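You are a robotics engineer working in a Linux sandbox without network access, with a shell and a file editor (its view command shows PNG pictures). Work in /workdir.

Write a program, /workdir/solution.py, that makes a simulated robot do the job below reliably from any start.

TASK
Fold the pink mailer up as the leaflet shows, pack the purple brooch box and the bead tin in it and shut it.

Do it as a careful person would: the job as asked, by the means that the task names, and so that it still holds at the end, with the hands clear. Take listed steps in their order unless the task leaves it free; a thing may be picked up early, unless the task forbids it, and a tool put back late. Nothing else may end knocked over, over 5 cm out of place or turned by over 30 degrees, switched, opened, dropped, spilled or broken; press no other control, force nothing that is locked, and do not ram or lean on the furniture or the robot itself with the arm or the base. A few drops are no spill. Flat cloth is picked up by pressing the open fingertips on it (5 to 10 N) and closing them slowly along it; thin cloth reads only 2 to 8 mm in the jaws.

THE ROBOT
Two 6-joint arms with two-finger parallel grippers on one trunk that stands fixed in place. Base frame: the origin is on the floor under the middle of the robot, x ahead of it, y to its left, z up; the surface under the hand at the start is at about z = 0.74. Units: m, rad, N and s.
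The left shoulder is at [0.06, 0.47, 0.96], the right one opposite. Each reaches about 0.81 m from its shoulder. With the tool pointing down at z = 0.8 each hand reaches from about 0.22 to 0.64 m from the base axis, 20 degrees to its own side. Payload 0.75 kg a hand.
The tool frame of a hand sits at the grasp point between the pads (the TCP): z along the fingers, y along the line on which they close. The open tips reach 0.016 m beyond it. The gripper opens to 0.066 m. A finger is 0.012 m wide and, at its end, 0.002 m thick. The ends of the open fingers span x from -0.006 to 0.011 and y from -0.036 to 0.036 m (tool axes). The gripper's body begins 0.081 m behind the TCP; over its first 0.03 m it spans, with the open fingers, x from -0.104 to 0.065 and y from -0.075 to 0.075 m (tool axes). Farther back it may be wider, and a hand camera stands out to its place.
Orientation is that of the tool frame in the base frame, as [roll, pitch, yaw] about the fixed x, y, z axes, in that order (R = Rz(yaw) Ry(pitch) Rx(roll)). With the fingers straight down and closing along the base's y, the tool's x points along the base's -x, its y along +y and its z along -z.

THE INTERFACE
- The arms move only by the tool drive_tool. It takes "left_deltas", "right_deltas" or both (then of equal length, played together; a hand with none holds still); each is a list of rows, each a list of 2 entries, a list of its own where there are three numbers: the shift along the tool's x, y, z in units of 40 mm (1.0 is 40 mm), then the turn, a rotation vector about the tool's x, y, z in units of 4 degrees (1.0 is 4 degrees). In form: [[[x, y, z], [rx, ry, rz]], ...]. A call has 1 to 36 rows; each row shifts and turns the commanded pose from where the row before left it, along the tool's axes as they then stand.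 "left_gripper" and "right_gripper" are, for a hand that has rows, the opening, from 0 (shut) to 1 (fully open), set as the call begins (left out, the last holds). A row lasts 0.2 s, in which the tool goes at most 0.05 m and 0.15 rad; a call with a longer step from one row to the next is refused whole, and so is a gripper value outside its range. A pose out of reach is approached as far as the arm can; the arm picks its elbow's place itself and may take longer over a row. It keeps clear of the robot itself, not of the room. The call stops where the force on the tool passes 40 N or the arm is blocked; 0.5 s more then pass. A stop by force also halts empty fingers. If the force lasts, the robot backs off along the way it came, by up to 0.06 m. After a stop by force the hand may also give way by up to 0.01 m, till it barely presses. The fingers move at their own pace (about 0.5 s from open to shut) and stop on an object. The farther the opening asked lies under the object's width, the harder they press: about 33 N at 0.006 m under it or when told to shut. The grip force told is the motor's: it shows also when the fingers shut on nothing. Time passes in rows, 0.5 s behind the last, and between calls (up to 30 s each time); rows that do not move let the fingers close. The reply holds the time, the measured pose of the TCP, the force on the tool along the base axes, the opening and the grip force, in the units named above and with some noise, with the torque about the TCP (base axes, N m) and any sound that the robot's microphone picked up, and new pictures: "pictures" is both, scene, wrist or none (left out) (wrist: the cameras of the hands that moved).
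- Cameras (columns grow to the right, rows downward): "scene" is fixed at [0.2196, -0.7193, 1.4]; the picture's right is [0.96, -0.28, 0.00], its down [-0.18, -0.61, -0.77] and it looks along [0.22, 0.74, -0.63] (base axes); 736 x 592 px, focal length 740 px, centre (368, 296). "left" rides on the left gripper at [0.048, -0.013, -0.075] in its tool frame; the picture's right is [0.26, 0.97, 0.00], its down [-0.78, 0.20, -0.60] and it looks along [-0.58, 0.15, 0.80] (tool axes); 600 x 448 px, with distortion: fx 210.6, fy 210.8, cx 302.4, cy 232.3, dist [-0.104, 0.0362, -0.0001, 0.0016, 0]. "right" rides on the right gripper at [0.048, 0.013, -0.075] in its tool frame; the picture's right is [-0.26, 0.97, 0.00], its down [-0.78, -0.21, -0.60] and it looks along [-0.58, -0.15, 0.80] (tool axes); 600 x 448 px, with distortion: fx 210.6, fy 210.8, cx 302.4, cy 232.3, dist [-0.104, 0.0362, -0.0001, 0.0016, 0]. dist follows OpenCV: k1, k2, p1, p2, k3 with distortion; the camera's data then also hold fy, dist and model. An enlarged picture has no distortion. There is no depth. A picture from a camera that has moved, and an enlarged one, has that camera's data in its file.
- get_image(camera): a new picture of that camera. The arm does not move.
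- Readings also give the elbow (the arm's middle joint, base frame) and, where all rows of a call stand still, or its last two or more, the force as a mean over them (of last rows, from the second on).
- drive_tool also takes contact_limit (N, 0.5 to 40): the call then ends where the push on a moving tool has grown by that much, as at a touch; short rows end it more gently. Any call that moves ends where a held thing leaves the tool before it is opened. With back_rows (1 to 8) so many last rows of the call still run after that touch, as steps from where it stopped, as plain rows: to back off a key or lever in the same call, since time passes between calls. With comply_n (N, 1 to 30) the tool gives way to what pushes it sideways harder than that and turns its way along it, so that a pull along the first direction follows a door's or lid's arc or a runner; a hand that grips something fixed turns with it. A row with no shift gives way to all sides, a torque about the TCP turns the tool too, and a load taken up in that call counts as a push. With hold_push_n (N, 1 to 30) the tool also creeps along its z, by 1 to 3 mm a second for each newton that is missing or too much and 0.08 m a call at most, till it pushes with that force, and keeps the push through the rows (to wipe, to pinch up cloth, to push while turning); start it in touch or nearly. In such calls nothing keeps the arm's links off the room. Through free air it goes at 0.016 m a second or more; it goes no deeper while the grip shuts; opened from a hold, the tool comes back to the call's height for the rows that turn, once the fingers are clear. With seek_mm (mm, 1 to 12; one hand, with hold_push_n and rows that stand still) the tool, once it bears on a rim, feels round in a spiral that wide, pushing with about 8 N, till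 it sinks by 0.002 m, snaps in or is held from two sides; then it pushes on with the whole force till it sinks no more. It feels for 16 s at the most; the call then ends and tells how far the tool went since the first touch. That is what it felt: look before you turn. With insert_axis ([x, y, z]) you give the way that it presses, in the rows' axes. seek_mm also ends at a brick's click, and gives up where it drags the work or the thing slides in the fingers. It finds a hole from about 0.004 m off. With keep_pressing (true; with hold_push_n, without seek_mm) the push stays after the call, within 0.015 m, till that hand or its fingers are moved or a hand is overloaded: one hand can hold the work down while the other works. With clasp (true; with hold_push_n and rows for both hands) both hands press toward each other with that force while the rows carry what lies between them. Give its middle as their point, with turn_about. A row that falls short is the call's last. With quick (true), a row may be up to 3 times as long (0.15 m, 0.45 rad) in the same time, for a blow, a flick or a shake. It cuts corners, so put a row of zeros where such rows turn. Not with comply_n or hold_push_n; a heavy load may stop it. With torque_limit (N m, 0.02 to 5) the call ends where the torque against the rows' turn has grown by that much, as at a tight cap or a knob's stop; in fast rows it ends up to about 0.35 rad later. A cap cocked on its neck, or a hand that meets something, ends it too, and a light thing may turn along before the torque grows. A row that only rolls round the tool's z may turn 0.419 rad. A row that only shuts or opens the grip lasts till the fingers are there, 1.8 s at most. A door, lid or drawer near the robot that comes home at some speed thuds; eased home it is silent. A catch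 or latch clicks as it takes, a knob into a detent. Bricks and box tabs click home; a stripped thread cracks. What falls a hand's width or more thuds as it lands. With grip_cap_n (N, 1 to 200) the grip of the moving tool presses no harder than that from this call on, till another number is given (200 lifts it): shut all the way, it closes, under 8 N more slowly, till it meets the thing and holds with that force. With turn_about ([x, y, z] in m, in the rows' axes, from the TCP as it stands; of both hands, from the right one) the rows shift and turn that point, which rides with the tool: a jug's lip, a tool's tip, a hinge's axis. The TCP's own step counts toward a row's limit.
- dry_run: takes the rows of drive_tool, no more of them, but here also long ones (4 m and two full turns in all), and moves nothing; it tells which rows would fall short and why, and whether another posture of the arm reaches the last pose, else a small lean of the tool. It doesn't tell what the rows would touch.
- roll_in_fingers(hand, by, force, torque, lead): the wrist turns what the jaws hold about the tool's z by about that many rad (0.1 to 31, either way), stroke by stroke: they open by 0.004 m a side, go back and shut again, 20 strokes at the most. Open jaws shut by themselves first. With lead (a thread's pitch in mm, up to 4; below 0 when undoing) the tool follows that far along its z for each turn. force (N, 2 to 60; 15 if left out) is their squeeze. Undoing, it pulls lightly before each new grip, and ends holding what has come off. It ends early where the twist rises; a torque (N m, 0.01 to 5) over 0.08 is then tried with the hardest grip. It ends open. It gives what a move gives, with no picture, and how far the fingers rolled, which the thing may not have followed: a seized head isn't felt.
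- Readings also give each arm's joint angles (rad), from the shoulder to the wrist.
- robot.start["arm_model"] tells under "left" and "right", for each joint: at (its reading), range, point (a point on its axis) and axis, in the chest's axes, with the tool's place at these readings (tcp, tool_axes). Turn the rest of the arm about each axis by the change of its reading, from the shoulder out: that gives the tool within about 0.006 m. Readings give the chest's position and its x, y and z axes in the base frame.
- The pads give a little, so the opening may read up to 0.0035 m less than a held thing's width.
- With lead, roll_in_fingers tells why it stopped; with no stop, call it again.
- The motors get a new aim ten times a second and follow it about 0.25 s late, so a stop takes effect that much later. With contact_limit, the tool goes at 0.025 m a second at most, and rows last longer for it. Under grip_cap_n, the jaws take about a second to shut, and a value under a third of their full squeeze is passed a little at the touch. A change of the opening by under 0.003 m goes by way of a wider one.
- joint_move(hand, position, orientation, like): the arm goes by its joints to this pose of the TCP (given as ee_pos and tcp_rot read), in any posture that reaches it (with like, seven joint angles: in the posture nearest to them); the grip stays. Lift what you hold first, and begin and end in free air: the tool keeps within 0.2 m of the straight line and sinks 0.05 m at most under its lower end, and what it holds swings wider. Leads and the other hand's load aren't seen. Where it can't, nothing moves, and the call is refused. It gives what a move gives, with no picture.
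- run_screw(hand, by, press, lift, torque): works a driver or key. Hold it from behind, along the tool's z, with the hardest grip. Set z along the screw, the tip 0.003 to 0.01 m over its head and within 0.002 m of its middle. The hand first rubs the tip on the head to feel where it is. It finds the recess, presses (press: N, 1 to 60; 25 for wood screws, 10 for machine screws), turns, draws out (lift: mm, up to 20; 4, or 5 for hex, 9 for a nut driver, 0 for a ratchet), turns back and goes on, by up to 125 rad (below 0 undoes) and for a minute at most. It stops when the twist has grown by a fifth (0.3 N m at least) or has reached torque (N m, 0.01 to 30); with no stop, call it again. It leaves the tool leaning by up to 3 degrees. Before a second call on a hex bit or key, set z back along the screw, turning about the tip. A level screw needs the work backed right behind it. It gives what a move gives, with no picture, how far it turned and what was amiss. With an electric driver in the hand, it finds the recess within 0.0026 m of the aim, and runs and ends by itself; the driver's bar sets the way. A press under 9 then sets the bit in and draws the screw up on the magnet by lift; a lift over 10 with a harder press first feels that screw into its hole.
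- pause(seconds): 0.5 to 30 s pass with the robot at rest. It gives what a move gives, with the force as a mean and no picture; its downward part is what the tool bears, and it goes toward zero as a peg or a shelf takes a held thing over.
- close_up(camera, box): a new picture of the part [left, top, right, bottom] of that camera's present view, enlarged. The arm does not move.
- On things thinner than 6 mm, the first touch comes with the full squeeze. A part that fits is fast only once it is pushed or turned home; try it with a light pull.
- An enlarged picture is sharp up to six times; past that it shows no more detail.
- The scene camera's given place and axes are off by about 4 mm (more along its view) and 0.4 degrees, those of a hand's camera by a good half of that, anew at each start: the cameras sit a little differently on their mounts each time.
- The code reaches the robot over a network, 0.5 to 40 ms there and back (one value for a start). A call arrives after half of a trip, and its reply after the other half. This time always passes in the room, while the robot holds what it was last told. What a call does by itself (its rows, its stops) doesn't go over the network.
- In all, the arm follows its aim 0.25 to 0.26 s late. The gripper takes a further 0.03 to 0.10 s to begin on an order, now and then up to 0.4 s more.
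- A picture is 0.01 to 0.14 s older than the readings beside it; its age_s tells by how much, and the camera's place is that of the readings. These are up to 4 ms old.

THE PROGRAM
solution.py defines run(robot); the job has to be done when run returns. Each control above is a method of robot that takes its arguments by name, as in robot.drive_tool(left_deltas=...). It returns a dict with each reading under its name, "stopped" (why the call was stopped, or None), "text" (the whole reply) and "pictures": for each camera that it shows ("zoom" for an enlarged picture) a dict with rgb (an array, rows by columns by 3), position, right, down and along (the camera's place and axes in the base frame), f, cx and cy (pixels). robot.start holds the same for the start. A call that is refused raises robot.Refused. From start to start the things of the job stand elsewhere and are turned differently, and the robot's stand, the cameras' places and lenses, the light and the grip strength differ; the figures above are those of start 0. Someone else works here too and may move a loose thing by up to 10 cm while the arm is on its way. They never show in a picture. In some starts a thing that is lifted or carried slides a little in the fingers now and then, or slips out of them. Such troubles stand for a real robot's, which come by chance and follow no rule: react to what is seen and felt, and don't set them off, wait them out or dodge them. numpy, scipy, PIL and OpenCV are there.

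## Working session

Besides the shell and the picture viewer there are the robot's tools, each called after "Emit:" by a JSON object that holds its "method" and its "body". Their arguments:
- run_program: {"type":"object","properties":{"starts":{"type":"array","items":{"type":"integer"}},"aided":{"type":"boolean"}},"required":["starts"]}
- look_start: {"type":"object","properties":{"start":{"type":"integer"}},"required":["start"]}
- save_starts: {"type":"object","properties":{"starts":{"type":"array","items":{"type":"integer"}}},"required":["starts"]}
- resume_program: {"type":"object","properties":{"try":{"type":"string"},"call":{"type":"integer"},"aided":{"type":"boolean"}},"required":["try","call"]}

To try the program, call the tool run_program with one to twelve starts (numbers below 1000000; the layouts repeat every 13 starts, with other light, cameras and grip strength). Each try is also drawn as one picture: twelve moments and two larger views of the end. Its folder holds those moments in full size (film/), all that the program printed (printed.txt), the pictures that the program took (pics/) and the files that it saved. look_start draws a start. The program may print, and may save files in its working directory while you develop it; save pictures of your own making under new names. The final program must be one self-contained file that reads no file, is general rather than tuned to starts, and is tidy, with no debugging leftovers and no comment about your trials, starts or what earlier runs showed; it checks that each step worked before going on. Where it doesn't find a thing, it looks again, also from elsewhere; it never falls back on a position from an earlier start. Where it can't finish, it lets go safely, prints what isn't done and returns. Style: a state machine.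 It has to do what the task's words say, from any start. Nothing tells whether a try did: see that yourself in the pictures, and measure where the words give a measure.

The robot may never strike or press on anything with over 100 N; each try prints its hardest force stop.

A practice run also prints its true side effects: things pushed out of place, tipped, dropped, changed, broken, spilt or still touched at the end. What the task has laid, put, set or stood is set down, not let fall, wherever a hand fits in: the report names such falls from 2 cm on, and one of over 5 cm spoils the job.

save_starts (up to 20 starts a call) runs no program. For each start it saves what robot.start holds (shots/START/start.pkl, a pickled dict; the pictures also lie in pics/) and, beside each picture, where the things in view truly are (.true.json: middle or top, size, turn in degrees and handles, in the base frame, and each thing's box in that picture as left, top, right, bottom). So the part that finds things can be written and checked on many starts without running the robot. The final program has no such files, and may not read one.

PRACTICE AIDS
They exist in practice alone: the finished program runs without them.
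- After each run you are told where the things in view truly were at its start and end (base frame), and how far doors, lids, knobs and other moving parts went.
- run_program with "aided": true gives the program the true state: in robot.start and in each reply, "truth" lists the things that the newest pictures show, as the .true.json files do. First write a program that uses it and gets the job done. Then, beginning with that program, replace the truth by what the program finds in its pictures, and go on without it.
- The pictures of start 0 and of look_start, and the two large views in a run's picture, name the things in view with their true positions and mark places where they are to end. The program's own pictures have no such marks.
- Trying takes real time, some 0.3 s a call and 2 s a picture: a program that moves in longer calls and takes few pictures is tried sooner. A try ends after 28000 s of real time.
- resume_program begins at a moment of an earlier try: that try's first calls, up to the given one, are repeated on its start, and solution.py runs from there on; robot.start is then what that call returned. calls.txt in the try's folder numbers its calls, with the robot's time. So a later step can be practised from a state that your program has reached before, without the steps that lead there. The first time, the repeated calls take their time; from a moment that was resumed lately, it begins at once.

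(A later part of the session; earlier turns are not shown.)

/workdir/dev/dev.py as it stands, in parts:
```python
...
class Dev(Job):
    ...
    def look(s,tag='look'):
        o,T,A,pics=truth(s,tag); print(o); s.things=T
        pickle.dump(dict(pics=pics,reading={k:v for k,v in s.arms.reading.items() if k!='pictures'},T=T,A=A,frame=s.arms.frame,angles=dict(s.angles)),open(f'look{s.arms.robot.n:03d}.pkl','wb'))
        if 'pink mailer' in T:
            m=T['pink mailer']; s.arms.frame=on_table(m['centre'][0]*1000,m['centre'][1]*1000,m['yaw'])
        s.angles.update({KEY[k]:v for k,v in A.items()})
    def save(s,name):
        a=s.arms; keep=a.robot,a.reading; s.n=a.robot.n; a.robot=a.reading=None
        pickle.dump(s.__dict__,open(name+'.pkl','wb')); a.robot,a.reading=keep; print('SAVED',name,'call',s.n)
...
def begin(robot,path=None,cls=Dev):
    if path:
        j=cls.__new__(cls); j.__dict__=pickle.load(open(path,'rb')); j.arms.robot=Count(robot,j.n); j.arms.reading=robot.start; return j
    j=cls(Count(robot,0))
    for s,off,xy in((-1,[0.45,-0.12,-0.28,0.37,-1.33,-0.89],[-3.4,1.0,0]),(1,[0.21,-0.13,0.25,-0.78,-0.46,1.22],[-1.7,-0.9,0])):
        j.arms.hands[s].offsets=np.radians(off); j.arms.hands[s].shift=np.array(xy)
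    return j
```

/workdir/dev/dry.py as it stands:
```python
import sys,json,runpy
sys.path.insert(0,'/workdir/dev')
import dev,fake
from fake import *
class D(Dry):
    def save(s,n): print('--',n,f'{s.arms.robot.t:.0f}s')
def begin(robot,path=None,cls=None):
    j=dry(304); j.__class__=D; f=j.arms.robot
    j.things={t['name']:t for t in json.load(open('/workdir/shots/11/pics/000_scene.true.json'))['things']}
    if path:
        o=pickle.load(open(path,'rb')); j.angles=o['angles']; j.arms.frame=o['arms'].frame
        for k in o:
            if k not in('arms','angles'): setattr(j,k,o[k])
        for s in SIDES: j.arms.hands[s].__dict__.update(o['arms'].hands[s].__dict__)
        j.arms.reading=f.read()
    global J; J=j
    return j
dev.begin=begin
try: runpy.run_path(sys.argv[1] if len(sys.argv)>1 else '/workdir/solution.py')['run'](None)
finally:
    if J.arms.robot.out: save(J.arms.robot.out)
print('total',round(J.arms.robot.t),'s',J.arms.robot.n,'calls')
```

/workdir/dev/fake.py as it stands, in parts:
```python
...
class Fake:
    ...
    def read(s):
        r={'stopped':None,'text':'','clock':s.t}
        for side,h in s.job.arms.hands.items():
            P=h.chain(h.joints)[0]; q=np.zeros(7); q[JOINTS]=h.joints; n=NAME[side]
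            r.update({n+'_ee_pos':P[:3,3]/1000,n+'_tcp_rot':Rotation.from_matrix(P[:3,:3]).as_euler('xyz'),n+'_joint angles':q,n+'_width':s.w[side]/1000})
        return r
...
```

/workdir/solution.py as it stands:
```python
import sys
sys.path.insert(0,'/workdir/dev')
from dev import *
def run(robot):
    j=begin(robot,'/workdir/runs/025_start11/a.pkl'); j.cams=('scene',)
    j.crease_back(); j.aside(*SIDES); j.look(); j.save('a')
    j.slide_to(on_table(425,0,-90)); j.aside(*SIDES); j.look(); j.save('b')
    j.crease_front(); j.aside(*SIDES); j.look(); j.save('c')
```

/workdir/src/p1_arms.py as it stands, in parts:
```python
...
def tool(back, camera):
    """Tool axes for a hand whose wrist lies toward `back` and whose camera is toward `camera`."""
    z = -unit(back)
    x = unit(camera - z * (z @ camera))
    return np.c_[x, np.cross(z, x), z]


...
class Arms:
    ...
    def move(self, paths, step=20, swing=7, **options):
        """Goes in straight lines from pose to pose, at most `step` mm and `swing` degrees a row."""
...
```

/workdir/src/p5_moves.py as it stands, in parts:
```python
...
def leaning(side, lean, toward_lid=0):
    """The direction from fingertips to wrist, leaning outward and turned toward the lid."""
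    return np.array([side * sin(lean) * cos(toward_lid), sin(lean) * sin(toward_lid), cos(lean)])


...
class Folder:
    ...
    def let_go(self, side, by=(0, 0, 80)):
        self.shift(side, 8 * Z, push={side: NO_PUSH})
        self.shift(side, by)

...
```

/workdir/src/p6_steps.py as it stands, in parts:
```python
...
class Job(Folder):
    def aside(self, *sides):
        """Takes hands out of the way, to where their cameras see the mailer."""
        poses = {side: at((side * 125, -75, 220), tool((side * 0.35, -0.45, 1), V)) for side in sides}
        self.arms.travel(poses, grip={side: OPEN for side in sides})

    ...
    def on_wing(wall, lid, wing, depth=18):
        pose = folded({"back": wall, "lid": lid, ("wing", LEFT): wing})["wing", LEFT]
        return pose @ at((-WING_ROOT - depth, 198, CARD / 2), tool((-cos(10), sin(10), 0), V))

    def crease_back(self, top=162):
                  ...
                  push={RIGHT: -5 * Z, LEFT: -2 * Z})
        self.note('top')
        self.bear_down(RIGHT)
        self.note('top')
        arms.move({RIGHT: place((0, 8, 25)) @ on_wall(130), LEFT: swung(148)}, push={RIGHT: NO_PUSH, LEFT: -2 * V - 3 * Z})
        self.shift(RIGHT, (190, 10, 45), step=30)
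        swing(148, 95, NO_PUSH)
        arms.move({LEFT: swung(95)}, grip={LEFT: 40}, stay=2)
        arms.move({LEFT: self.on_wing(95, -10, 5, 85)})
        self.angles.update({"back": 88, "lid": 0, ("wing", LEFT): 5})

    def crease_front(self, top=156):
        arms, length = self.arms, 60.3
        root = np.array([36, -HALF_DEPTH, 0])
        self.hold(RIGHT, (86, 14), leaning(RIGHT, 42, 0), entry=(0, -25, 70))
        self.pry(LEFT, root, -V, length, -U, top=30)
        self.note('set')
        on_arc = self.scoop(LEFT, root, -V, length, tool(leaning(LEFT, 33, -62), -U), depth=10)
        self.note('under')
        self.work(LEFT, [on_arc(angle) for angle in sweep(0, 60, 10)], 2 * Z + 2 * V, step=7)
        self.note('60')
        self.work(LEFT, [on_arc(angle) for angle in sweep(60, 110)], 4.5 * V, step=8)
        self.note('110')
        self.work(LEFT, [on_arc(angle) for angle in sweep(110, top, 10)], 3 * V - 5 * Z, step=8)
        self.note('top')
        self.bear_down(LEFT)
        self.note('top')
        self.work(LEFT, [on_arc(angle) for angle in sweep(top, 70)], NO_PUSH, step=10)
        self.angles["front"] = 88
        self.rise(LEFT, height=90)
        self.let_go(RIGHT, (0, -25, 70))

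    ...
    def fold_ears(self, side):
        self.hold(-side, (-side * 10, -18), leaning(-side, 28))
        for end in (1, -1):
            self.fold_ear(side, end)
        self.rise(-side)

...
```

```bash
cd /workdir && cat dev/fake.py dev/lib.py dev/blank.py dev/a3.py mont.py; ls shots/11 shots/11/pics; ls start0/pics
```

```text
from view import *
import view
class Fake:
    """follows the wanted joints exactly and reports what the hands come near"""
    def __init__(s): s.start=START; s.n=0; s.t=0; s.w={-1:66,1:66}; s.rows={-1:[],1:[]}; s.pts={}; s.out=[]
    def read(s):
        r={'stopped':None,'text':'','clock':s.t}
        for side,h in s.job.arms.hands.items():
            P=h.chain(h.joints)[0]; q=np.zeros(7); q[JOINTS]=h.joints; n=NAME[side]
            r.update({n+'_ee_pos':P[:3,3]/1000,n+'_tcp_rot':Rotation.from_matrix(P[:3,:3]).as_euler('xyz'),n+'_joint angles':q,n+'_width':s.w[side]/1000})
        return r
    def pause(s,seconds): s.t+=seconds; s.n+=1; return s.read()
    def drive_tool(s,**kw):
        s.n+=1; job=s.job; M=job.arms.frame; T={n:cKDTree(p) for n,p in panelpts(job.angles).items()}; near={}; n=0; Q={}
        def rec(k,d,lim=7):
            if d<lim: near[k]=min(d,near.get(k,99))
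        for side in SIDES:
            rows=kw.get(NAME[side]+'_deltas',[]); n=max(n,len(rows))
            if NAME[side]+'_gripper' in kw: s.w[side]=66*kw[NAME[side]+'_gripper']
            for a,b in rows:
                if np.linalg.norm(a)*40>50 or np.linalg.norm(b)*4>8.59: print('ROW TOO LONG',s.n,side,rows.index([a,b]),len(rows),np.array(a)*40,np.array(b)*4)
            Q[side]=s.rows[side]; s.rows[side]=[]
        HP={side:handpts(s.w[side]) for side in SIDES}
        for i in range(max(map(len,Q.values()))):
            W={}
            for side in SIDES:
                h=job.arms.hands[side]; q=Q[side][i] if Q[side] else h.joints; P=inverse(M)@h.pose(q); c='LR'[side>0]
                W[side]={k:apply(P,p) for k,p in HP[side].items()}
                if not Q[side]: continue
                rec(c+' pitch',np.degrees(abs(q[4])),18); rec(c+' limit',np.degrees(min((q-h.limits[:,0]).min(),(h.limits[:,1]-q).min())),6); rec(c+' elbow',np.degrees(q[2]),42)
                for k,p in W[side].items():
                    for nn,t in T.items():
                        if k=='finger' and abs(job.angles.get(nn,0))<3 and t.data[:,2].max()<4: continue
                        rec(f'{c}{k}/{nm(nn)}',t.query(p,distance_upper_bound=12)[0].min()-1.4)
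                    if k!='finger': rec(f'{c}{k}/table',p[:,2].min())
                    w_=apply(M,p); rec(f'{c}{k}/platform',np.hypot(np.maximum(w_[:,0]-178,0),np.maximum(w_[:,2]-833,0)).min(),12)
                    rec(f'{c}{k}/leaflet',(600+(w_[:,2]-740)*0.6-w_[:,0]).min(),10)
            rec('hands',cKDTree(np.vstack(list(W[-1].values()))).query(np.vstack(list(W[1].values())),distance_upper_bound=30)[0].min(),20)
        s.t+=0.2*n+0.5
        if near:
            f=sys._getframe(); L=[]
            while f:
                if 'p6_' in f.f_code.co_filename or 'p5_' in f.f_code.co_filename: L.append(f'{f.f_code.co_name}:{f.f_lineno}')
                f=f.f_back
            print(f'{s.t:.0f}s','>'.join(L[::-1][:2]),' '.join(f'{k}={v:.0f}' for k,v in near.items()))
        return s.read()
class Dry(Job):
    def note(s,tag,cams=None): pass
    def look(s,tag=''): pass
    def land(s,side,spot,axes,level,tip=TIP): super().land(side,spot,axes,level,tip); return level
    def draw(s,tag,**angles):
        a=s.arms; check(tag,{k:(a.wanted(k),a.robot.w[k]) for k in SIDES},{**s.angles,**angles.get('a',{})},a.frame[0,3],a.frame[1,3],out=a.robot.out)
def dry(x0,angles={}):
    f=Fake(); j=Dry(f); f.job=j; j.arms.frame=on_table(x0,0,-90); j.angles.update(angles)
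    for side,h in j.arms.hands.items():
        def row(q,F,h=h,side=side): f.rows[side].append(q); return Hand.aim_at(h,q,F)
        h.aim_at=row
    return j
"""dev loader: executes the parts in one namespace"""
import glob,pickle,sys,time
for _f in sorted(glob.glob('/workdir/src/p*.py')):
    exec(compile(open(_f).read(),_f,'exec'))
np.set_printoptions(precision=1, suppress=True, linewidth=200)
DRY='dry' in sys.argv[0]
import cv2
from kin import *
from scipy.optimize import least_squares
from scipy.ndimage import map_coordinates, gaussian_filter1d
TH=0.0028
half=[(0,296.3),(61,296.3),(69,295),(76,290),(81,283),(83,274.5),(82.6,241.8),(87.3,241.8),(87.3,234.6),(139.2,217),(139.3,175.5),(130.5,161.2),(122,147.8),(113.4,138),(104.6,130.8),(96,126.3),None,
(94.8,119.8),(128,117.7),(152.6,104.3),(152.6,68.6),None,(159.4,58.7),(166,58.3),(225.3,55.4),(225.3,45),None,(225.3,20),(225.3,-20),None,(225.3,-45),(225.3,-55.4),(166,-58.3),(159.4,-58.7),None,
(152.6,-68.6),(152.6,-103.8),(128,-117.3),(94.8,-119.4),None,(94.8,-121.8),(11,-121.8),None]
def outline(step=4):
    P=[];N=[]
    for a,b in zip(half,half[1:]):
        if a is None or b is None: continue
        a=np.array(a,float);b=np.array(b,float);L=np.linalg.norm(b-a)
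        if L<6: continue
        n=max(1,int((L-2)/step)); d=(b-a)/L
        for t in (np.arange(n)+.5)/n:
            for s in (1,-1):
                p=a+d*(1+t*(L-2)); P.append([s*p[0],p[1],TH*1000]); N.append([s*-d[1],d[0],0])
    return np.array(P)/1000,np.array(N,float)
OP,ON=outline()
def camT(p): return T_(p['position'],np.c_[p['right'],p['down'],p['along']])
def proj(p,Tc,X):
    d=(X-Tc[:3,3])@Tc[:3,:3]; z=np.maximum(d[...,2],1e-3); x=d[...,0]/z; y=d[...,1]/z
    if 'dist' in p:
        k1,k2,p1,p2,k3=p['dist']; r2=np.minimum(x*x+y*y,6); g=1+r2*(k1+r2*(k2+r2*k3))
        x,y=x*g+2*p1*x*y+p2*(r2+2*x*x),y*g+p1*(r2+2*y*y)+2*p2*x*y
    return np.stack([p['cx']+p['f']*x,p['cy']+p.get('fy',p['f'])*y],-1)
def pinkness(rgb):
    f=cv2.GaussianBlur(rgb.astype('f4'),(0,0),0.6)
    return (0.55*f[...,0]+0.7*f[...,2]-1.25*f[...,1])/(f.mean(-1)+25)
def delta(T,x):
    return T_(T[:3,3]+x[:3],Ro.from_rotvec(x[3:]).as_matrix()@T[:3,:3])
def edges(p,Tc,rng,F):
    uv=proj(p,Tc,OP); uv2=proj(p,Tc,OP+0.001*ON); tg=proj(p,Tc,OP+0.001*np.cross(ON,[0,0,1]))-uv
    n=np.c_[tg[:,1],-tg[:,0]]; n/=np.linalg.norm(n,axis=1)[:,None]+1e-9; n*=np.sign(((uv2-uv)*n).sum(1))[:,None]
    s=np.arange(-rng-3,rng+3.01,0.5); S=uv[:,None]+s[None,:,None]*n[:,None]
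    H,W=F.shape
    prof=map_coordinates(F,[S[...,1]-.5,S[...,0]-.5],order=1,mode='nearest')
    lum=map_coordinates(p['rgb'].mean(-1),[S[...,1]-.5,S[...,0]-.5],order=1,mode='nearest')
    g=-gaussian_filter1d(prof,1.5,axis=1,order=1)
    g[:,:6]=0; g[:,-6:]=0
    k=g.argmax(1); i=np.arange(len(k)); k=np.clip(k,6,len(s)-7)
    off=s[k]+0.5*0.5*(g[i,k-1]-g[i,k+1])/np.minimum(g[i,k-1]-2*g[i,k]+g[i,k+1],-1e-9)
    E=uv+off[:,None]*n
    ok=(prof[i,k-6]>0.12)&(prof[i,k+6]<0.06)&(lum[i,k+6]>0.4*lum[i,k-6])&(E.min(1)>4)&(E[:,0]<W-4)&(E[:,1]<H-4)&(((OP-Tc[:3,3])@Tc[:3,2])>0.02)&(np.abs(off)<rng)
    return OP[ok],E[ok],n[ok]
def fit(p,Tc,ranges=(25,18,12,8,5,3,3)):
    F=pinkness(p['rgb'])
    for rng in ranges:
        X,E,n=edges(p,Tc,rng,F)
        if len(X)<10: return Tc,0,9,None
        f=lambda x: np.r_[((proj(p,delta(Tc,x),X)-E)*n).sum(1),x[:3]*rng*20,x[3:]*rng*2]
        o=least_squares(f,np.zeros(6),loss='cauchy',f_scale=max(0.4,rng/6),x_scale=[.01]*3+[.03]*3); Tc=delta(Tc,o.x)
    r=o.fun[:-6]
    return Tc,int((np.abs(r)<1).sum()),np.median(np.abs(r)),(X,E,n)
import sys,pickle,cv2
sys.path.insert(0,'/workdir/dev')
from blank import *
st,log=pickle.load(open('/workdir/runs/004_start11/log.pkl','rb'))
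ch={h:Chain(st['arm_model'][h]) for h in('left','right')}
out=pickle.load(open('/workdir/dev/cal11.pkl','rb'))
M0=T_([0.304,0.0,0.74],Rz(-87.7))
def grav(c,q):
    T,J,P=c.fk(q,True); A=J[3:].T
    coms=[(0.79,(P[1]+P[2])/2,1),(0.7,(P[2]+P[4])/2,2),(0.1,P[4],4),(0.65,T[:3,3]-0.12*T[:3,2]-0.02*T[:3,0],5)]
    tau=np.zeros(6)
    for m,x,last in coms:
        for i in range(last+1): tau[i]+=A[i]@np.cross(x-P[i],[0,0,-9.81*m])
    return tau
for h in ch:
    O=[o for o in out if o[0]==h]; c=ch[h]
    G=[grav(c,o[1]) for o in O]
    for mode in ('off','off+cam','off+cam+grav','off+cam+grav+dir','off+cam+grav+sgn','off+cam+grav+len','off+cam+grav+scale'):
        def model(x,k):
            o=O[k]; q=o[1]+x[:6]
            if 'grav' in mode: q=q+x[12:18]*G[k]
            if 'dir' in mode: q=q+x[21:27]*(o[1]-o[7])*100*0.01
            if 'sgn' in mode: q=q+x[21:27]*np.tanh(G[k]/0.1)
            if 'scale' in mode: q=q+x[21:27]*(o[1]-np.array([.7,.6,1.5,.5,1,0]))
            T=c.fk(q)
            if 'len' in mode: T=T_(x[21:24])@T
            return T_([x[18],x[19],0])@T
        def res(x,full=False):
            r=[]
            for k,o in enumerate(O):
                T=model(x,k)
                Tc=T@(T_(x[6:9],Ro.from_rotvec(x[9:12]).as_matrix()) if 'cam' in mode else np.eye(4))@o[4]
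                Tm=o[3]@o[4]
                d=np.linalg.inv(Tc)@Tm; tcp=np.linalg.inv(o[4])[:,3]
                r.append(np.r_[((Tm@tcp)-(Tc@tcp))[:3]*1000,np.degrees(Ro.from_matrix(Tm[:3,:3]@Tc[:3,:3].T).as_rotvec())*3])
            if full: return np.array(r)
            return np.r_[np.ravel(r),x[:6]/0.1,x[6:9]/0.004,x[9:12]/0.007,x[12:18]/0.1,x[18:21]/0.001,x[21:27]/(1 if 'dir' in mode else 0.1)]
        o=least_squares(res,np.zeros(27),x_scale=0.01); x=o.x; r=res(x,True)
        print(h,mode,'rms',r.std(0).round(2)); print('   off',np.degrees(x[:6]).round(2),'cam',(x[6:9]*1000).round(1),np.degrees(x[9:12]).round(2),'grav',np.degrees(x[12:18]).round(2),'xy',(x[18:20]*1000).round(1),'extra',x[21:27].round(4))
import sys
from PIL import Image
out=sys.argv[1]; cols=int(sys.argv[2]); W=int(sys.argv[3]); fs=sys.argv[4:]
ims=[Image.open(f).convert('RGB') for f in fs]
ims=[i.resize((W,int(i.height*W/i.width)),Image.LANCZOS) for i in ims]
H=max(i.height for i in ims); rows=(len(ims)+cols-1)//cols
M=Image.new('RGB',(W*cols,H*rows))
for k,im in enumerate(ims): M.paste(im,((k%cols)*W,(k//cols)*H))
M.save(out)
shots/11:
pics
start.pkl

shots/11/pics:
000_left.json
000_left.png
000_left.true.json
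000_right.json
000_right.png
000_right.true.json
000_scene.json
000_scene.png
000_scene.true.json
000_left.json
000_left.png
000_right.json
000_right.png
000_scene.json
000_scene.png
```

View /workdir/start0/pics/000_scene.png

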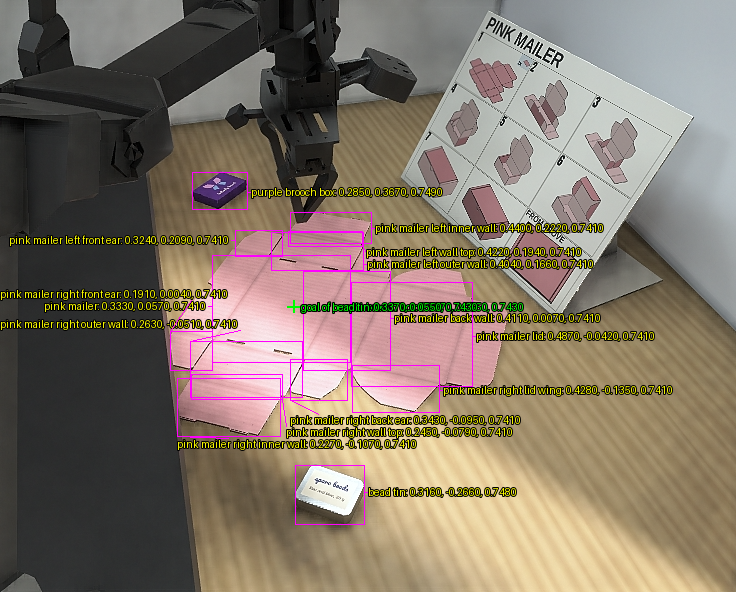

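```bash
cd /workdir && python3 - <<'E'
import re
p='src/p6_steps.py'; s=open(p).read()
s=s.replace("""        arms.move({LEFT: self.on_wing(95, -10, 5, 85)})
""","""        arms.move({LEFT: self.on_wing(95, -10, 5, 85)})
        arms.move({LEFT: at((-190, 30, 190), tool(leaning(LEFT, 45), V))}, step=30)
""")
s=s.replace("leaning(RIGHT, 42, 0), entry=(0, -25, 70))","leaning(RIGHT, 42, 0), entry=(45, -20, 50))")
s=s.replace("self.let_go(RIGHT, (0, -25, 70))","self.let_go(RIGHT, (45, -20, 45))")
open(p,'w').write(s)
E
python3 dev/dry.py 2>&1 | tail -60 | cut -c1-200
```

```text
16s crease_back:65>rise:33 Rrail/lid=7
27s crease_back:71 Rfinger/back=-1 Rfinger/lid=-1 Lfinger/platform=11
28s crease_back:74>bear_down:65 Rfinger/back=-1 Rfinger/lid=-1
   above 0.0 [ 0.  0. -5.]
30s crease_back:74>bear_down:65 Rfinger/back=-1 Rfinger/lid=-1
   above 0.0 [ 0.  0. -5.]
31s crease_back:74>bear_down:65 Rfinger/back=-1 Rfinger/lid=-1
   above 0.0 [ 0.  0. -5.]
32s crease_back:74>bear_down:65 Rfinger/back=-1 Rfinger/lid=-1
   above 0.0 [ 0.  0. -5.]
33s crease_back:74>bear_down:65 Rfinger/back=-1 Rfinger/lid=-1
   above 0.0 [ 0.  0. -5.]
34s crease_back:74>bear_down:65 Rfinger/back=-1 Rfinger/lid=-1
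   above 0.0 [ 0.  0. -5.]
35s crease_back:74>bear_down:65 Rfinger/back=-1 Rfinger/lid=-1
   above 0.0 [ 0.  0. -5.]
36s crease_back:76 Rfinger/back=5
-- a 60s
88s slide_to:19 Lcam/Lwing=1 Rcam/Rwing=-1
-- b 96s
   above 0.0 [ 0.  3. -5.]
   above 0.0 [ 0.  3. -5.]
   above 0.0 [ 0.  3. -5.]
   above 0.0 [ 0.  3. -5.]
   above 0.0 [ 0.  3. -5.]
   above 0.0 [ 0.  3. -5.]
   above 0.0 [ 0.  3. -5.]
-- c 156s
total 156 s 88 calls
```

Emit:
{"method": "resume_program", "body": {"try": "025_start11", "call": 33, "aided": true}}

```text
start 11: the program ran to its end; ended at 203 s after 93 calls; force stops 0; side effects: none; picture: runs/037_start11/film.png
truly, at the start (base frame, m): pink mailer middle [0.304, 0.0, 0.741], turned -88.0 degrees; purple brooch box middle [0.402, 0.331, 0.749], turned -103.0 degrees; pink mailer inside top [0.308, 0.001, 0.743], turned -88.0 degrees; bead tin middle [0.474, -0.226, 0.748], turned 56.0 degrees; pink mailer right outer wall middle [0.31, -0.128, 0.741], turned to 0.0 degrees (shut 90.0, open 0.0); pink mailer right wall top middle [0.311, -0.162, 0.741], turned to 0.0 degrees (shut 90.0, open 0.0); pink mailer right back ear middle [0.4, -0.118, 0.741], turned to 0.0 degrees (shut 90.0, open 0.0); pink mailer right inner wall middle [0.313, -0.196, 0.741], turned to 0.0 degrees (shut 90.0, open 0.0); pink mailer right front ear middle [0.219, -0.126, 0.741], turned to -0.0 degrees (shut 90.0, open 0.0); pink mailer left back ear middle [0.39, 0.126, 0.741], turned to 0.0 degrees (shut 90.0, open 0.0); pink mailer left inner wall middle [0.296, 0.196, 0.741], turned to 0.0 degrees (shut 90.0, open 0.0); pink mailer left wall top middle [0.297, 0.163, 0.741], turned to 0.0 degrees (shut 90.0, open 0.0); pink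 mailer back wall middle [0.397, 0.004, 0.741], turned to -0.0 degrees (shut 90.0, open 0.0); pink mailer left outer wall middle [0.299, 0.129, 0.741], turned to 0.0 degrees (shut 90.0, open 0.0); pink mailer right lid wing middle [0.493, -0.101, 0.741], turned to 0.0 degrees (shut 90.0, open 0.0); pink mailer front wall middle [0.213, -0.004, 0.741], turned to 0.0 degrees (shut 90.0, open 0.0)
truly, at the end (base frame, m): pink mailer middle [0.413, -0.002, 0.742], turned -91.0 degrees; purple brooch box middle [0.402, 0.331, 0.749], turned -103.0 degrees; pink mailer inside top [0.417, -0.002, 0.743], turned -91.0 degrees; bead tin middle [0.397, -0.424, 0.748], turned 0.0 degrees; pink mailer right lid wing middle [0.491, -0.113, 0.862], turned to 0.1 degrees (shut 90.0, open 0.0); pink mailer right front ear middle [0.335, -0.118, 0.772], turned to -37.4 degrees (shut 90.0, open 0.0); pink mailer left front ear middle [0.338, 0.116, 0.772], turned to -37.4 degrees (shut 90.0, open 0.0); pink mailer left lid wing middle [0.493, 0.106, 0.862], turned to 3.9 degrees (shut 90.0, open 0.0); pink mailer tuck flap middle [0.505, -0.003, 0.947], turned to 0.1 degrees (shut 90.0, open 0.0); pink mailer lid middle [0.493, -0.003, 0.861], turned to 0.3 degrees (shut 90.0, open 0.0); pink mailer front wall middle [0.353, -0.001, 0.772], turned to 92.8 degrees (shut 90.0, open 0.0); pink mailer right outer wall middle [0.411, -0.131, 0.742], turned to 0.0 degrees (shut 90.0, open 0.0); pink mailer right wall top middle [0.411, -0.165, 0.742], turned to -0.1 degrees (shut 90.0, open 0.0); pink mailer left outer wall middle [0.415, 0.127, 0.742], turned to 0.4 degrees (shut 90.0, open 0.0); pink mailer left wall top middle [0.416, 0.161, 0.742], turned to -0.2 degrees (shut 90.0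, open 0.0); pink mailer right inner wall middle [0.41, -0.198, 0.742], turned to 0.1 degrees (shut 90.0, open 0.0)
truly, parts that move: pink mailer right outer wall turns from 90 (shut) to 0 (open) degrees: 0 at the start, 0 to 0.5 on the way, 0 at the end; pink mailer right wall top turns from 90 (shut) to 0 (open) degrees: 0 at the start, -0.1 to 0 on the way, -0.1 at the end; pink mailer right back ear turns from 90 (shut) to 0 (open) degrees: 0 at the start, -40.1 to 0.1 on the way, -17.3 at the end; pink mailer right inner wall turns from 90 (shut) to 0 (open) degrees: 0 at the start, 0 to 0.1 on the way, 0.1 at the end; pink mailer right front ear turns from 90 (shut) to 0 (open) degrees: -0 at the start, -68.9 to 0.1 on the way, -37.4 at the end; pink mailer left back ear turns from 90 (shut) to 0 (open) degrees: 0 at the start, -40.1 to 0.1 on the way, -17.2 at the end; pink mailer left inner wall turns from 90 (shut) to 0 (open) degrees: 0 at the start, 0 to 0.2 on the way, 0.2 at the end; pink mailer left wall top turns from 90 (shut) to 0 (open) degrees: 0 at the start, -0.2 to 0.1 on the way, -0.2 at the end
[42 63s] free: M=305,-9,-89 bw=102 l=-3 llw=6 |l [-106.   36.  135.] e[-1.5  2.8  1.2] w2 |r [-11. -40.  16.] e[-1.4  1.9  3.9] w0
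[45 68s] over: M=302,-16,-90 bw=138 lbe=-3 llw=-10 rbe=-3 |l [-102.  -35.   96.] e[ 2.3 -1.3  0.5] w3 |r [208. -55. 102.] e[-1.7  1.6 -0.1] w0
[48 73s] top: M=301,-16,-90 bw=143 l=6 lbe=-11 llw=-11 rbe=-11 |l [-102.  -50.   81.] e[ 1.6 -0.8  5.7] w4 |r [30. 30. 25.] e[ 0.4 12.9  7.3] w0
   above 7.2 [ 0.   0.  -7.9]
   above 5.6 [  0.    0.  -10.1]
   above 5.0 [  0.    0.  -12.2]
   above 4.3 [  0.    0.  -13.9]
   above 4.2 [  0.    0.  -15.6]
   above 3.8 [  0.   0. -16.]
   above 3.4 [  0.   0. -16.]
[56 81s] top: M=301,-16,-90 bw=151 l=-6 lbe=-40 llw=-11 rbe=-40 |l [-102.  -52.   77.] e[ 1.9 -2.7  2.4] w3 |r [30. 27. 20.] e[0.4 9.6 2.8] w0
[67 104s] look: M=296,-14,-87 bw=84 lbe=-17 llw=4 rbe=-17
SAVED a call 67
[78 133s] slid: M=406,-2,-89 bw=81 lbe=-17 llw=4 rbe=-17 |l [-193.  137.    5.] e[ 3.9 -2.2  0.6] w0 |r [180. 122.   4.] e[-2.7  2.   0. ] w0
[83 142s] look: M=406,-2,-89 bw=81 lbe=-17 llw=4
SAVED b call 83
[93 161s] touch: M=407,-1,-88 bw=82 rbe=-17 |l [ 35. -90.   4.] e[-0.8 -1.3  1.2] w66 |r [83. 14.  6.] e[-2.7  0.1 -0.1] w0
[95 163s] pried: M=407,-2,-89 bw=82 fw=21 rbe=-17 |l [ 35. -87.  24.] e[-1.  -6.1 -8.7] w66 |r [84. 14.  6.] e[-2.4 -0.3 -0.2] w0
[98 168s] set: M=408,-1,-89 bw=81 fw=7 lbe=-17 rbe=-17 |l [ 37. -94.  41.] e[ 1.3 -0.6  1.6] w66 |r [83. 14.  6.] e[-2.7  0.1 -0.2] w0
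[103 174s] under: M=409,-1,-89 bw=81 fw=9 rbe=-17 |l [ 38. -89.  19.] e[ 1.9 -5.4  0.4] w66 |r [83. 15.  6.] e[-2.7  1.1 -0. ] w0
[105 176s] 60: M=410,-1,-90 tilt1 bw=81 fw=54 rbe=-17 |l [ 37. -64.  61.] e[ 1.4 -6.5 -1.5] w66 |r [84. 15.  7.] e[-2.5  0.8  0.8] w0
[107 179s] 110: M=411,-1,-90 bw=81 fw=110 llw=4 rbe=-17 |l [ 38. -17.  67.] e[ 1.5 -0.9  0.9] w66 |r [84. 14.  6.] e[-2.   0.1 -0.2] w0
[109 180s] top: M=412,-3,-91 bw=81 fw=146 lbe=-17 lfe=-23 rbe=-17 rfe=-23 |l [39.  8. 47.] e[ 2.5 -5.1  7.9] w66 |r [85. 15.  6.] e[-0.5  1.2 -0.5] w0
   above 7.8 [ 0.   3.  -8.1]
   above 2.9 [-0.   3.  -9.3]
   above 0.2 [-0.   3.  -9.3]
   above -0.4 [-0.   3.  -9.2]
   above -0.5 [-0.  3. -9.]
   above -0.7 [-0.   3.  -8.7]
   above -0.8 [-0.   3.  -8.4]
[117 188s] top: M=412,-2,-91 bw=81 fw=158 lbe=-17 lfe=-69 rbe=-17 rfe=-69 |l [36. 12. 38.] e[-0.3 -1.6 -0.8] w65 |r [85. 15.  6.] e[-0.8  0.8 -0.2] w0
[126 203s] look: M=413,-2,-91 fw=93 lfe=-37 llw=4 rfe=-37
SAVED c call 126
```

```bash
cd /workdir && ls runs/037_start11 && python3 mont.py v/a.png 2 736 runs/037_start11/s056.jpg runs/037_start11/s117.jpg && sed -n '1,22p' runs/037_start11/log.txt | cut -c1-190
```

```text
a.pkl
b.pkl
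c.pkl
calls.txt
film
film.png
log.txt
look067.pkl
look083.pkl
look126.pkl
pics
printed.txt
s042.jpg
s045.jpg
s048.jpg
s056.jpg
s065.jpg
s066.jpg
s067.jpg
s078.jpg
s081.jpg
s082.jpg
s083.jpg
s093.jpg
s095.jpg
s098.jpg
s103.jpg
s105.jpg
s107.jpg
s109.jpg
s117.jpg
s124.jpg
s125.jpg
s126.jpg
solution.py
34 52s l p[503 124 27] F[-8 6 11] q[ 21 56 75 68 61 156] w2.0 | r p[263 4 42] F[ 6 12 -6] q[ 62 36 97 26 28 128] w0.4
35 53s l p[503 124 27] F[-7 5 10] q[ 21 56 75 68 61 156] w2.0 | r p[262 2 26] F[0 2 4] q[ 62 38 98 28 26 126] w0.4
36 54s l p[503 124 27] F[-7 5 10] q[ 21 56 75 68 61 156] w2.0 | r p[262 1 19] F[-5 -9 12] q[ 62 38 98 28 26 126] w0.4
37 55s l p[504 124 27] F[-6 6 10] q[ 21 56 75 68 61 156] w2.0 | r p[262 1 19] F[ 2 4 20] q[ 62 39 98 29 26 125] w0.4
38 58s l p[428 128 130] F[ 11 -2 -10] q[ 25 33 116 113 60 60] w2.0 | r p[261 1 20] F[ 1 3 22] q[ 62 38 98 29 26 125] w0.4
39 60s l p[346 129 139] F[ 9 2 -9] q[ 29 29 131 121 70 14] w2.0 | r p[261 0 19] F[ 1 2 21] q[ 62 38 98 29 26 125] w0.4
40 62s l p[342 129 139] F[ 1 8 16] q[ 29 29 131 121 71 11] w2.0 | r p[261 0 19] F[ 1 4 20] q[ 62 38 98 29 26 125] w0.4
41 63s l p[337 124 138] F[ 1 5 14] q[ 30 29 131 121 70 11] w2.0 | r p[266 3 30] F[-1 0 -7] q[ 62 37 97 28 26 126] w0.4
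43 66s l p[337 124 138] F[ 1 5 13] q[ 30 29 131 121 70 11] w2.0 | r p[ 259 -216 117] F[ 6 6 -5] q[ 40 0 137 39 32 96] w0.4
44 68s l p[270 117 101] F[1 0 8] q[ 36 30 136 119 67 -28] w3.3 | r p[ 258 -216 116] F[ 6 6 -6] q[ 40 0 138 39 32 96] w0.4
46 70s l p[268 117 100] F[2 1 8] q[ 36 30 136 119 67 -28] w3.3 | r p[348 -33 76] F[ -8 -10 1] q[ 50 39 80 21 55 101] w0.4
47 73s l p[256 117 87] F[ 2 3 14] q[ 39 33 139 126 69 -43] w3.5 | r p[340 -34 40] F[ 6 2 18] q[51 41 85 23 47 99] w0.4
49 74s l p[254 117 85] F[2 1 9] q[ 39 33 139 126 69 -43] w3.5 | r p[338 -34 38] F[ 0 -3 18] q[51 41 85 23 47 99] w0.4
50 75s l p[254 117 85] F[1 1 8] q[ 39 33 139 126 69 -43] w3.5 | r p[338 -34 37] F[ 1 -2 18] q[51 41 85 23 47 99] w0.4
51 76s l p[254 116 84] F[1 0 7] q[ 39 33 139 126 69 -43] w3.4 | r p[337 -34 37] F[ 4 2 17] q[51 41 85 23 47 99] w0.4
52 77s l p[254 116 84] F[0 0 8] q[ 39 33 139 126 69 -43] w3.3 | r p[337 -34 37] F[ 7 7 16] q[51 41 85 23 47 99] w0.4
53 78s l p[254 116 84] F[ 0 -1 7] q[ 39 33 139 126 69 -43] w3.1 | r p[337 -35 36] F[ 2 0 19] q[51 41 85 23 47 99] w0.4
54 80s l p[254 116 84] F[ 1 -2 6] q[ 39 33 139 126 69 -43] w2.9 | r p[337 -35 36] F[ 1 1 20] q[51 41 85 23 47 99] w0.4
55 81s l p[254 116 84] F[ 1 -2 6] q[ 39 33 139 126 69 -43] w2.9 | r p[336 -34 35] F[ 2 2 19] q[51 42 85 23 47 99] w0.4
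57 82s l p[266 116 107] F[-1 -1 -5] q[ 37 30 137 119 67 -28] w2.1 | r p[350 -33 80] F[ 0 0 -7] q[ 50 39 80 21 56 101] w0.4
58 84s l p[266 116 107] F[-2 0 -3] q[ 37 29 137 119 67 -28] w2.1 | r p[ 369 -219 129] F[ 9 5 -4] q[ 30 17 109 23 56 79] w0.4
59 87s l p[361 123 140] F[-5 3 4] q[ 28 30 127 118 68 28] w1.5 | r p[ 368 -219 129] F[10 5 -6] q[ 30 17 109 23 56 79] w0.4
```

View /workdir/v/a.png

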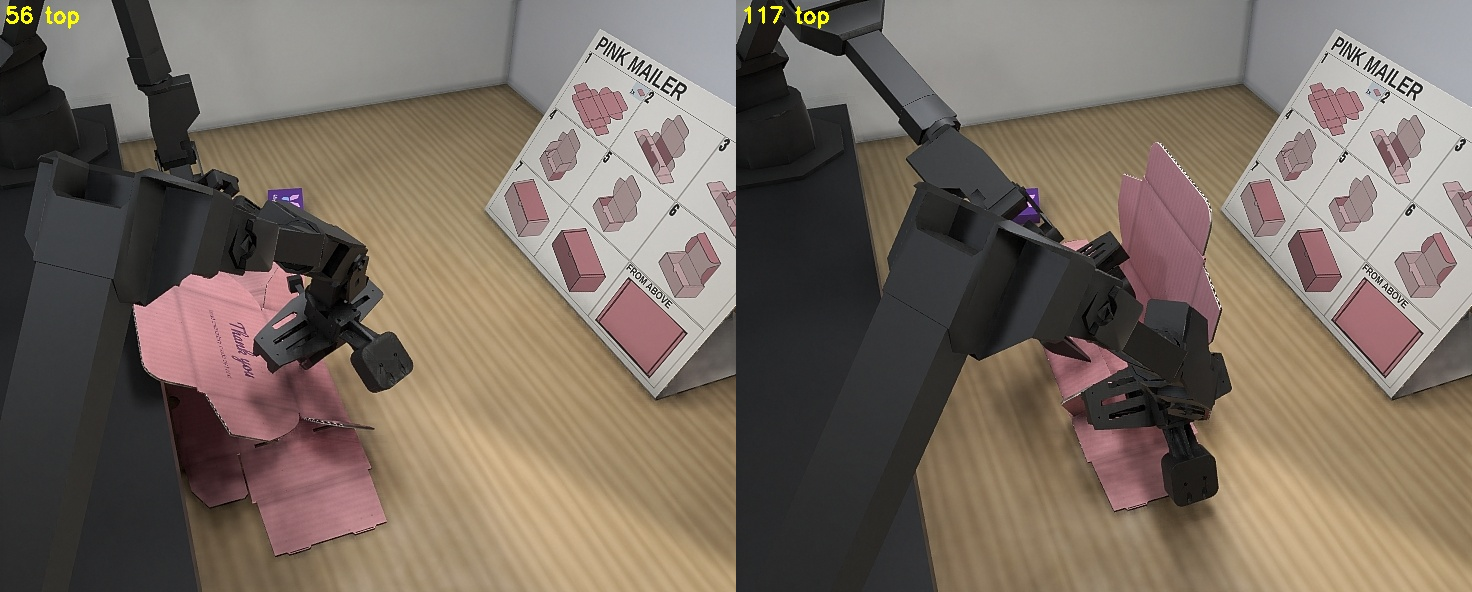

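```bash
cd /workdir && cat > solution.py <<'E'
import sys
sys.path.insert(0,'/workdir/dev')
from dev import *
def run(robot):
    j=begin(robot,'/workdir/runs/037_start11/c.pkl'); j.cams=('scene',)
    print(j.angles)
    j.fold_ears(RIGHT); j.aside(*SIDES); j.look(); j.save('a')
    j.fold_ears(LEFT); j.aside(*SIDES); j.look(); j.save('b')
E
python3 dev/dry.py 2>&1 | tail -40 | cut -c1-200
```

```text
{'front': 92.8, 'back': np.float64(81.3843518158359), 'lid': 0.3, 'tuck': 0.1, ('wing', -1): 3.9, ('back ear', -1): -17.3, ('front ear', -1): -37.4, ('outer', -1): 0.4, ('top', -1): -0.2, ('inner', -1
11s fold_ears:131>hold:45 Lroot/front=5
12s fold_ears:131>hold:46 Lroot/front=6
20s fold_ears:133>fold_ear:121 Rfinger/Rback ear=-1
25s fold_ears:133>fold_ear:123 Rfinger/Rback ear=-1
37s fold_ears:133>fold_ear:121 Rfinger/Rfront ear=-0
43s fold_ears:133>fold_ear:123 Rfinger/Rfront ear=-1 Rfinger/front=7
-- a 60s
72s fold_ears:131>hold:45 Rroot/front=5
73s fold_ears:131>hold:46 Rroot/front=6
80s fold_ears:133>fold_ear:121 Lfinger/Lback ear=-1
86s fold_ears:133>fold_ear:123 Lfinger/Lback ear=-1 Lbrk/Lwing=7
98s fold_ears:133>fold_ear:121 Lfinger/Lfront ear=-0
103s fold_ears:133>fold_ear:123 Lfinger/Lfront ear=-1 Lfinger/front=7
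-- b 121s
total 121 s 40 calls
```

```bash
cd /workdir && sed -i 's/self.hold(-side, (-side \* 10, -18), leaning(-side, 28))/self.hold(-side, (-side * 20, -20), leaning(-side, 21))/' src/p6_steps.py && sed -i '/print(j.angles)/d' solution.py && python3 dev/dry.py 2>&1 | tail -40 | cut -c1-200
```

```text
11s fold_ears:131>hold:45 Lfinger/front=7
12s fold_ears:131>hold:46 Lfinger/front=7
20s fold_ears:133>fold_ear:121 Rfinger/Rback ear=-1
25s fold_ears:133>fold_ear:123 Rfinger/Rback ear=-1
37s fold_ears:133>fold_ear:121 Rfinger/Rfront ear=-0
43s fold_ears:133>fold_ear:123 Rfinger/Rfront ear=-1 Rfinger/front=7
-- a 60s
72s fold_ears:131>hold:45 Rfinger/front=7
73s fold_ears:131>hold:46 Rfinger/front=7
80s fold_ears:133>fold_ear:121 Lfinger/Lback ear=-1
86s fold_ears:133>fold_ear:123 Lfinger/Lback ear=-1 Lbrk/Lwing=7
98s fold_ears:133>fold_ear:121 Lfinger/Lfront ear=-0
103s fold_ears:133>fold_ear:123 Lfinger/Lfront ear=-1 Lfinger/front=7
-- b 121s
total 121 s 40 calls
```

Emit:
{"method": "resume_program", "body": {"try": "037_start11", "call": 126, "aided": true}}

```text
start 11: the program ran to its end; ended at 329 s after 54 calls; force stops 0; side effects: none; picture: runs/038_start11/film.png
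truly, at the start (base frame, m): pink mailer middle [0.304, 0.0, 0.741], turned -88.0 degrees; purple brooch box middle [0.402, 0.331, 0.749], turned -103.0 degrees; pink mailer inside top [0.308, 0.001, 0.743], turned -88.0 degrees; bead tin middle [0.474, -0.226, 0.748], turned 56.0 degrees; pink mailer right outer wall middle [0.31, -0.128, 0.741], turned to 0.0 degrees (shut 90.0, open 0.0); pink mailer right wall top middle [0.311, -0.162, 0.741], turned to 0.0 degrees (shut 90.0, open 0.0); pink mailer right back ear middle [0.4, -0.118, 0.741], turned to 0.0 degrees (shut 90.0, open 0.0); pink mailer right inner wall middle [0.313, -0.196, 0.741], turned to 0.0 degrees (shut 90.0, open 0.0); pink mailer right front ear middle [0.219, -0.126, 0.741], turned to -0.0 degrees (shut 90.0, open 0.0); pink mailer left back ear middle [0.39, 0.126, 0.741], turned to 0.0 degrees (shut 90.0, open 0.0); pink mailer left inner wall middle [0.296, 0.196, 0.741], turned to 0.0 degrees (shut 90.0, open 0.0); pink mailer left wall top middle [0.297, 0.163, 0.741], turned to 0.0 degrees (shut 90.0, open 0.0); pink mailer back wall middle [0.397, 0.004, 0.741], turned to -0.0 degrees (shut 90.0, open 0.0); pink mailer left outer wall middle [0.299, 0.129, 0.741], turned to 0.0 degrees (shut 90.0, open 0.0); pink mailer right lid wing middle [0.493, -0.101, 0.741], turned to 0.0 degrees (shut 90.0, open 0.0); pink mailer front wall middle [0.213, -0.004, 0.741], turned to 0.0 degrees (shut 90.0, open 0.0)
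truly, at the end (base frame, m): pink mailer middle [0.432, 0.013, 0.741], turned -76.0 degrees; purple brooch box middle [0.402, 0.331, 0.749], turned -103.0 degrees; pink mailer inside top [0.436, 0.014, 0.743], turned -76.0 degrees; bead tin middle [0.397, -0.424, 0.748], turned 0.0 degrees; pink mailer right lid wing middle [0.537, -0.074, 0.862], turned to 0.1 degrees (shut 90.0, open 0.0); pink mailer left lid wing middle [0.483, 0.139, 0.862], turned to 3.8 degrees (shut 90.0, open 0.0); pink mailer right front ear middle [0.4, -0.121, 0.771], turned to 4.0 degrees (shut 90.0, open 0.0); pink mailer left front ear middle [0.371, 0.1, 0.774], turned to 81.8 degrees (shut 90.0, open 0.0); pink mailer tuck flap middle [0.524, 0.036, 0.947], turned to 0.1 degrees (shut 90.0, open 0.0); pink mailer lid middle [0.51, 0.033, 0.861], turned to 0.3 degrees (shut 90.0, open 0.0); pink mailer right back ear middle [0.494, -0.072, 0.775], turned to 83.8 degrees (shut 90.0, open 0.0); pink mailer front wall middle [0.368, -0.003, 0.771], turned to 82.3 degrees (shut 90.0, open 0.0); pink mailer left back ear middle [0.447, 0.119, 0.775], turned to 80.9 degrees (shut 90.0, open 0.0); pink mailer right outer wall middle [0.463, -0.112, 0.742], turned to 0.1 degrees (shut 90.0, open 0.0); pink mailer right wall top middle [0.471, -0.145, 0.742], turned to 1.0 degrees (shut 90.0, open 0.0); pink mailer left outer wall middle [0.401, 0.138, 0.742], turned to 0.0 degrees (shut 90.0, open 0.0)
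truly, parts that move: pink mailer right outer wall turns from 90 (shut) to 0 (open) degrees: 0 at the start, -0.1 to 0.5 on the way, 0.1 at the end; pink mailer right wall top turns from 90 (shut) to 0 (open) degrees: 0 at the start, -0.1 to 1.2 on the way, 1 at the end; pink mailer right back ear turns from 90 (shut) to 0 (open) degrees: 0 at the start, -40.1 to 146.1 on the way, 83.8 at the end; pink mailer right inner wall turns from 90 (shut) to 0 (open) degrees: 0 at the start, 0 to 0.1 on the way, 0.1 at the end; pink mailer right front ear turns from 90 (shut) to 0 (open) degrees: -0 at the start, -68.9 to 27.3 on the way, 4 at the end; pink mailer left back ear turns from 90 (shut) to 0 (open) degrees: 0 at the start, -40.1 to 141.1 on the way, 80.9 at the end; pink mailer left inner wall turns from 90 (shut) to 0 (open) degrees: 0 at the start, 0 to 0.2 on the way, 0.1 at the end; pink mailer left wall top turns from 90 (shut) to 0 (open) degrees: 0 at the start, -0.2 to 0.5 on the way, 0.5 at the end
[134 223s] behind: M=413,-2,-91 bw=80 fw=93 lbe=-17 lfe=-37 rbe=-15 |l [-22. -22.   5.] e[-1.6 -2.  -0. ] w0 |r [132. 104.  23.] e[ 3.5  1.  -1. ] w0
[136 229s] top: M=413,-2,-91 bw=80 fw=93 lbe=-17 lfe=-37 rbe=145 rfe=-37 |l [-22. -22.   5.] e[-1.6 -2.  -0. ] w0 |r [63. 34. 23.] e[-1.2 -0.4 -0.8] w0
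[142 241s] behind: M=413,-2,-91 bw=77 fw=93 lbe=-17 lfe=-37 rbe=84 rfe=-32 |l [-21. -22.   5.] e[-1.5 -2.  -0. ] w0 |r [ 113. -108.   24.] e[-0.2 -0.9 -0.3] w0
[144 247s] top: M=438,20,-75 bw=78 fw=95 lbe=-17 lfe=-37 rbe=84 rfe=27 |l [-37.  -4.   5.] e[-16.8  16.   -0.4] w0 |r [94. -9. 17.] e[29.8 20.9 -6.7] w0
[153 266s] look: M=431,19,-74 bw=78 fw=91 lbe=-17 lfe=-37 llw=4 rbe=84 rfe=4
SAVED a call 153
[161 286s] behind: M=432,19,-74 bw=75 fw=91 lbe=-10 llw=4 rbe=84 rfe=4 |l [-131.  103.   22.] e[-3.1 -0.7 -1.7] w0 |r [ 19. -20.   5.] e[-1.   0.  -0.2] w0
[163 292s] top: M=432,19,-74 bw=85 fw=91 lbe=140 lfe=-37 llw=4 rbe=84 rfe=4 |l [-67.  33.  23.] e[-2.4 -2.9 -1.2] w0 |r [ 19. -20.   5.] e[-0.9 -0.  -0.2] w0
[169 304s] behind: M=431,19,-74 bw=81 fw=91 lbe=81 lfe=-37 rbe=84 rfe=4 |l [-117. -110.   22.] e[-3.9 -2.3 -2.3] w0 |r [ 19. -20.   5.] e[-0.9 -0.1 -0.2] w0
[171 310s] top: M=435,16,-76 bw=81 fw=83 lbe=81 lfe=142 rbe=84 rfe=4 |l [-67. -31.  22.] e[-2.9 -0.8 -1.7] w0 |r [ 22. -18.   5.] e[ 1.7  1.8 -0.1] w0
[180 329s] look: M=432,13,-76 bw=81 fw=82 lbe=81 lfe=82 llw=4 rbe=84 rfe=4
SAVED b call 180
```

```bash
cd /workdir && python3 mont.py v/a.png 2 736 runs/038_start11/s142.jpg runs/038_start11/s144.jpg runs/038_start11/s171.jpg runs/038_start11/s178.jpg && grep -E '^(14[0-6]|16[89]|170) ' runs/038_start11/log.txt | cut -c1-190
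```

```text
140 240s l p[394 34 16] F[-1 2 23] q[ 47 47 79 22 42 123] w0.2 | r p[ 307 -175 105] F[ 8 6 -6] q[ 36 11 131 66 31 70] w0.2
141 241s l p[394 34 16] F[-1 1 24] q[ 47 47 79 22 42 123] w0.2 | r p[ 306 -122 37] F[-3 -6 5] q[ 43 27 123 83 25 56] w0.2
143 247s l p[411 49 15] F[ 3 6 27] q[ 45 47 79 21 42 123] w0.2 | r p[ 405 -105 30] F[-13 -27 13] q[ 37 37 102 59 31 80] w0.2
145 252s l p[412 49 16] F[ 2 7 26] q[ 45 47 79 21 42 123] w0.2 | r p[ 406 -104 30] F[-12 -27 11] q[ 37 37 102 59 31 81] w0.2
146 253s l p[411 49 16] F[ 2 6 25] q[ 45 47 79 21 42 123] w0.2 | r p[ 386 -131 40] F[ 9 5 -8] q[ 34 32 110 66 32 68] w0.2
168 304s l p[292 111 33] F[-3 4 5] q[ 51 26 127 111 15 49] w0.0 | r p[421 -11 20] F[ 2 1 21] q[ 45 55 63 24 54 106] w0.0
170 310s l p[379 87 32] F[-6 7 5] q[ 43 34 109 69 19 88] w0.0 | r p[423 -13 20] F[ 3 1 22] q[ 45 55 63 24 54 106] w0.0
```

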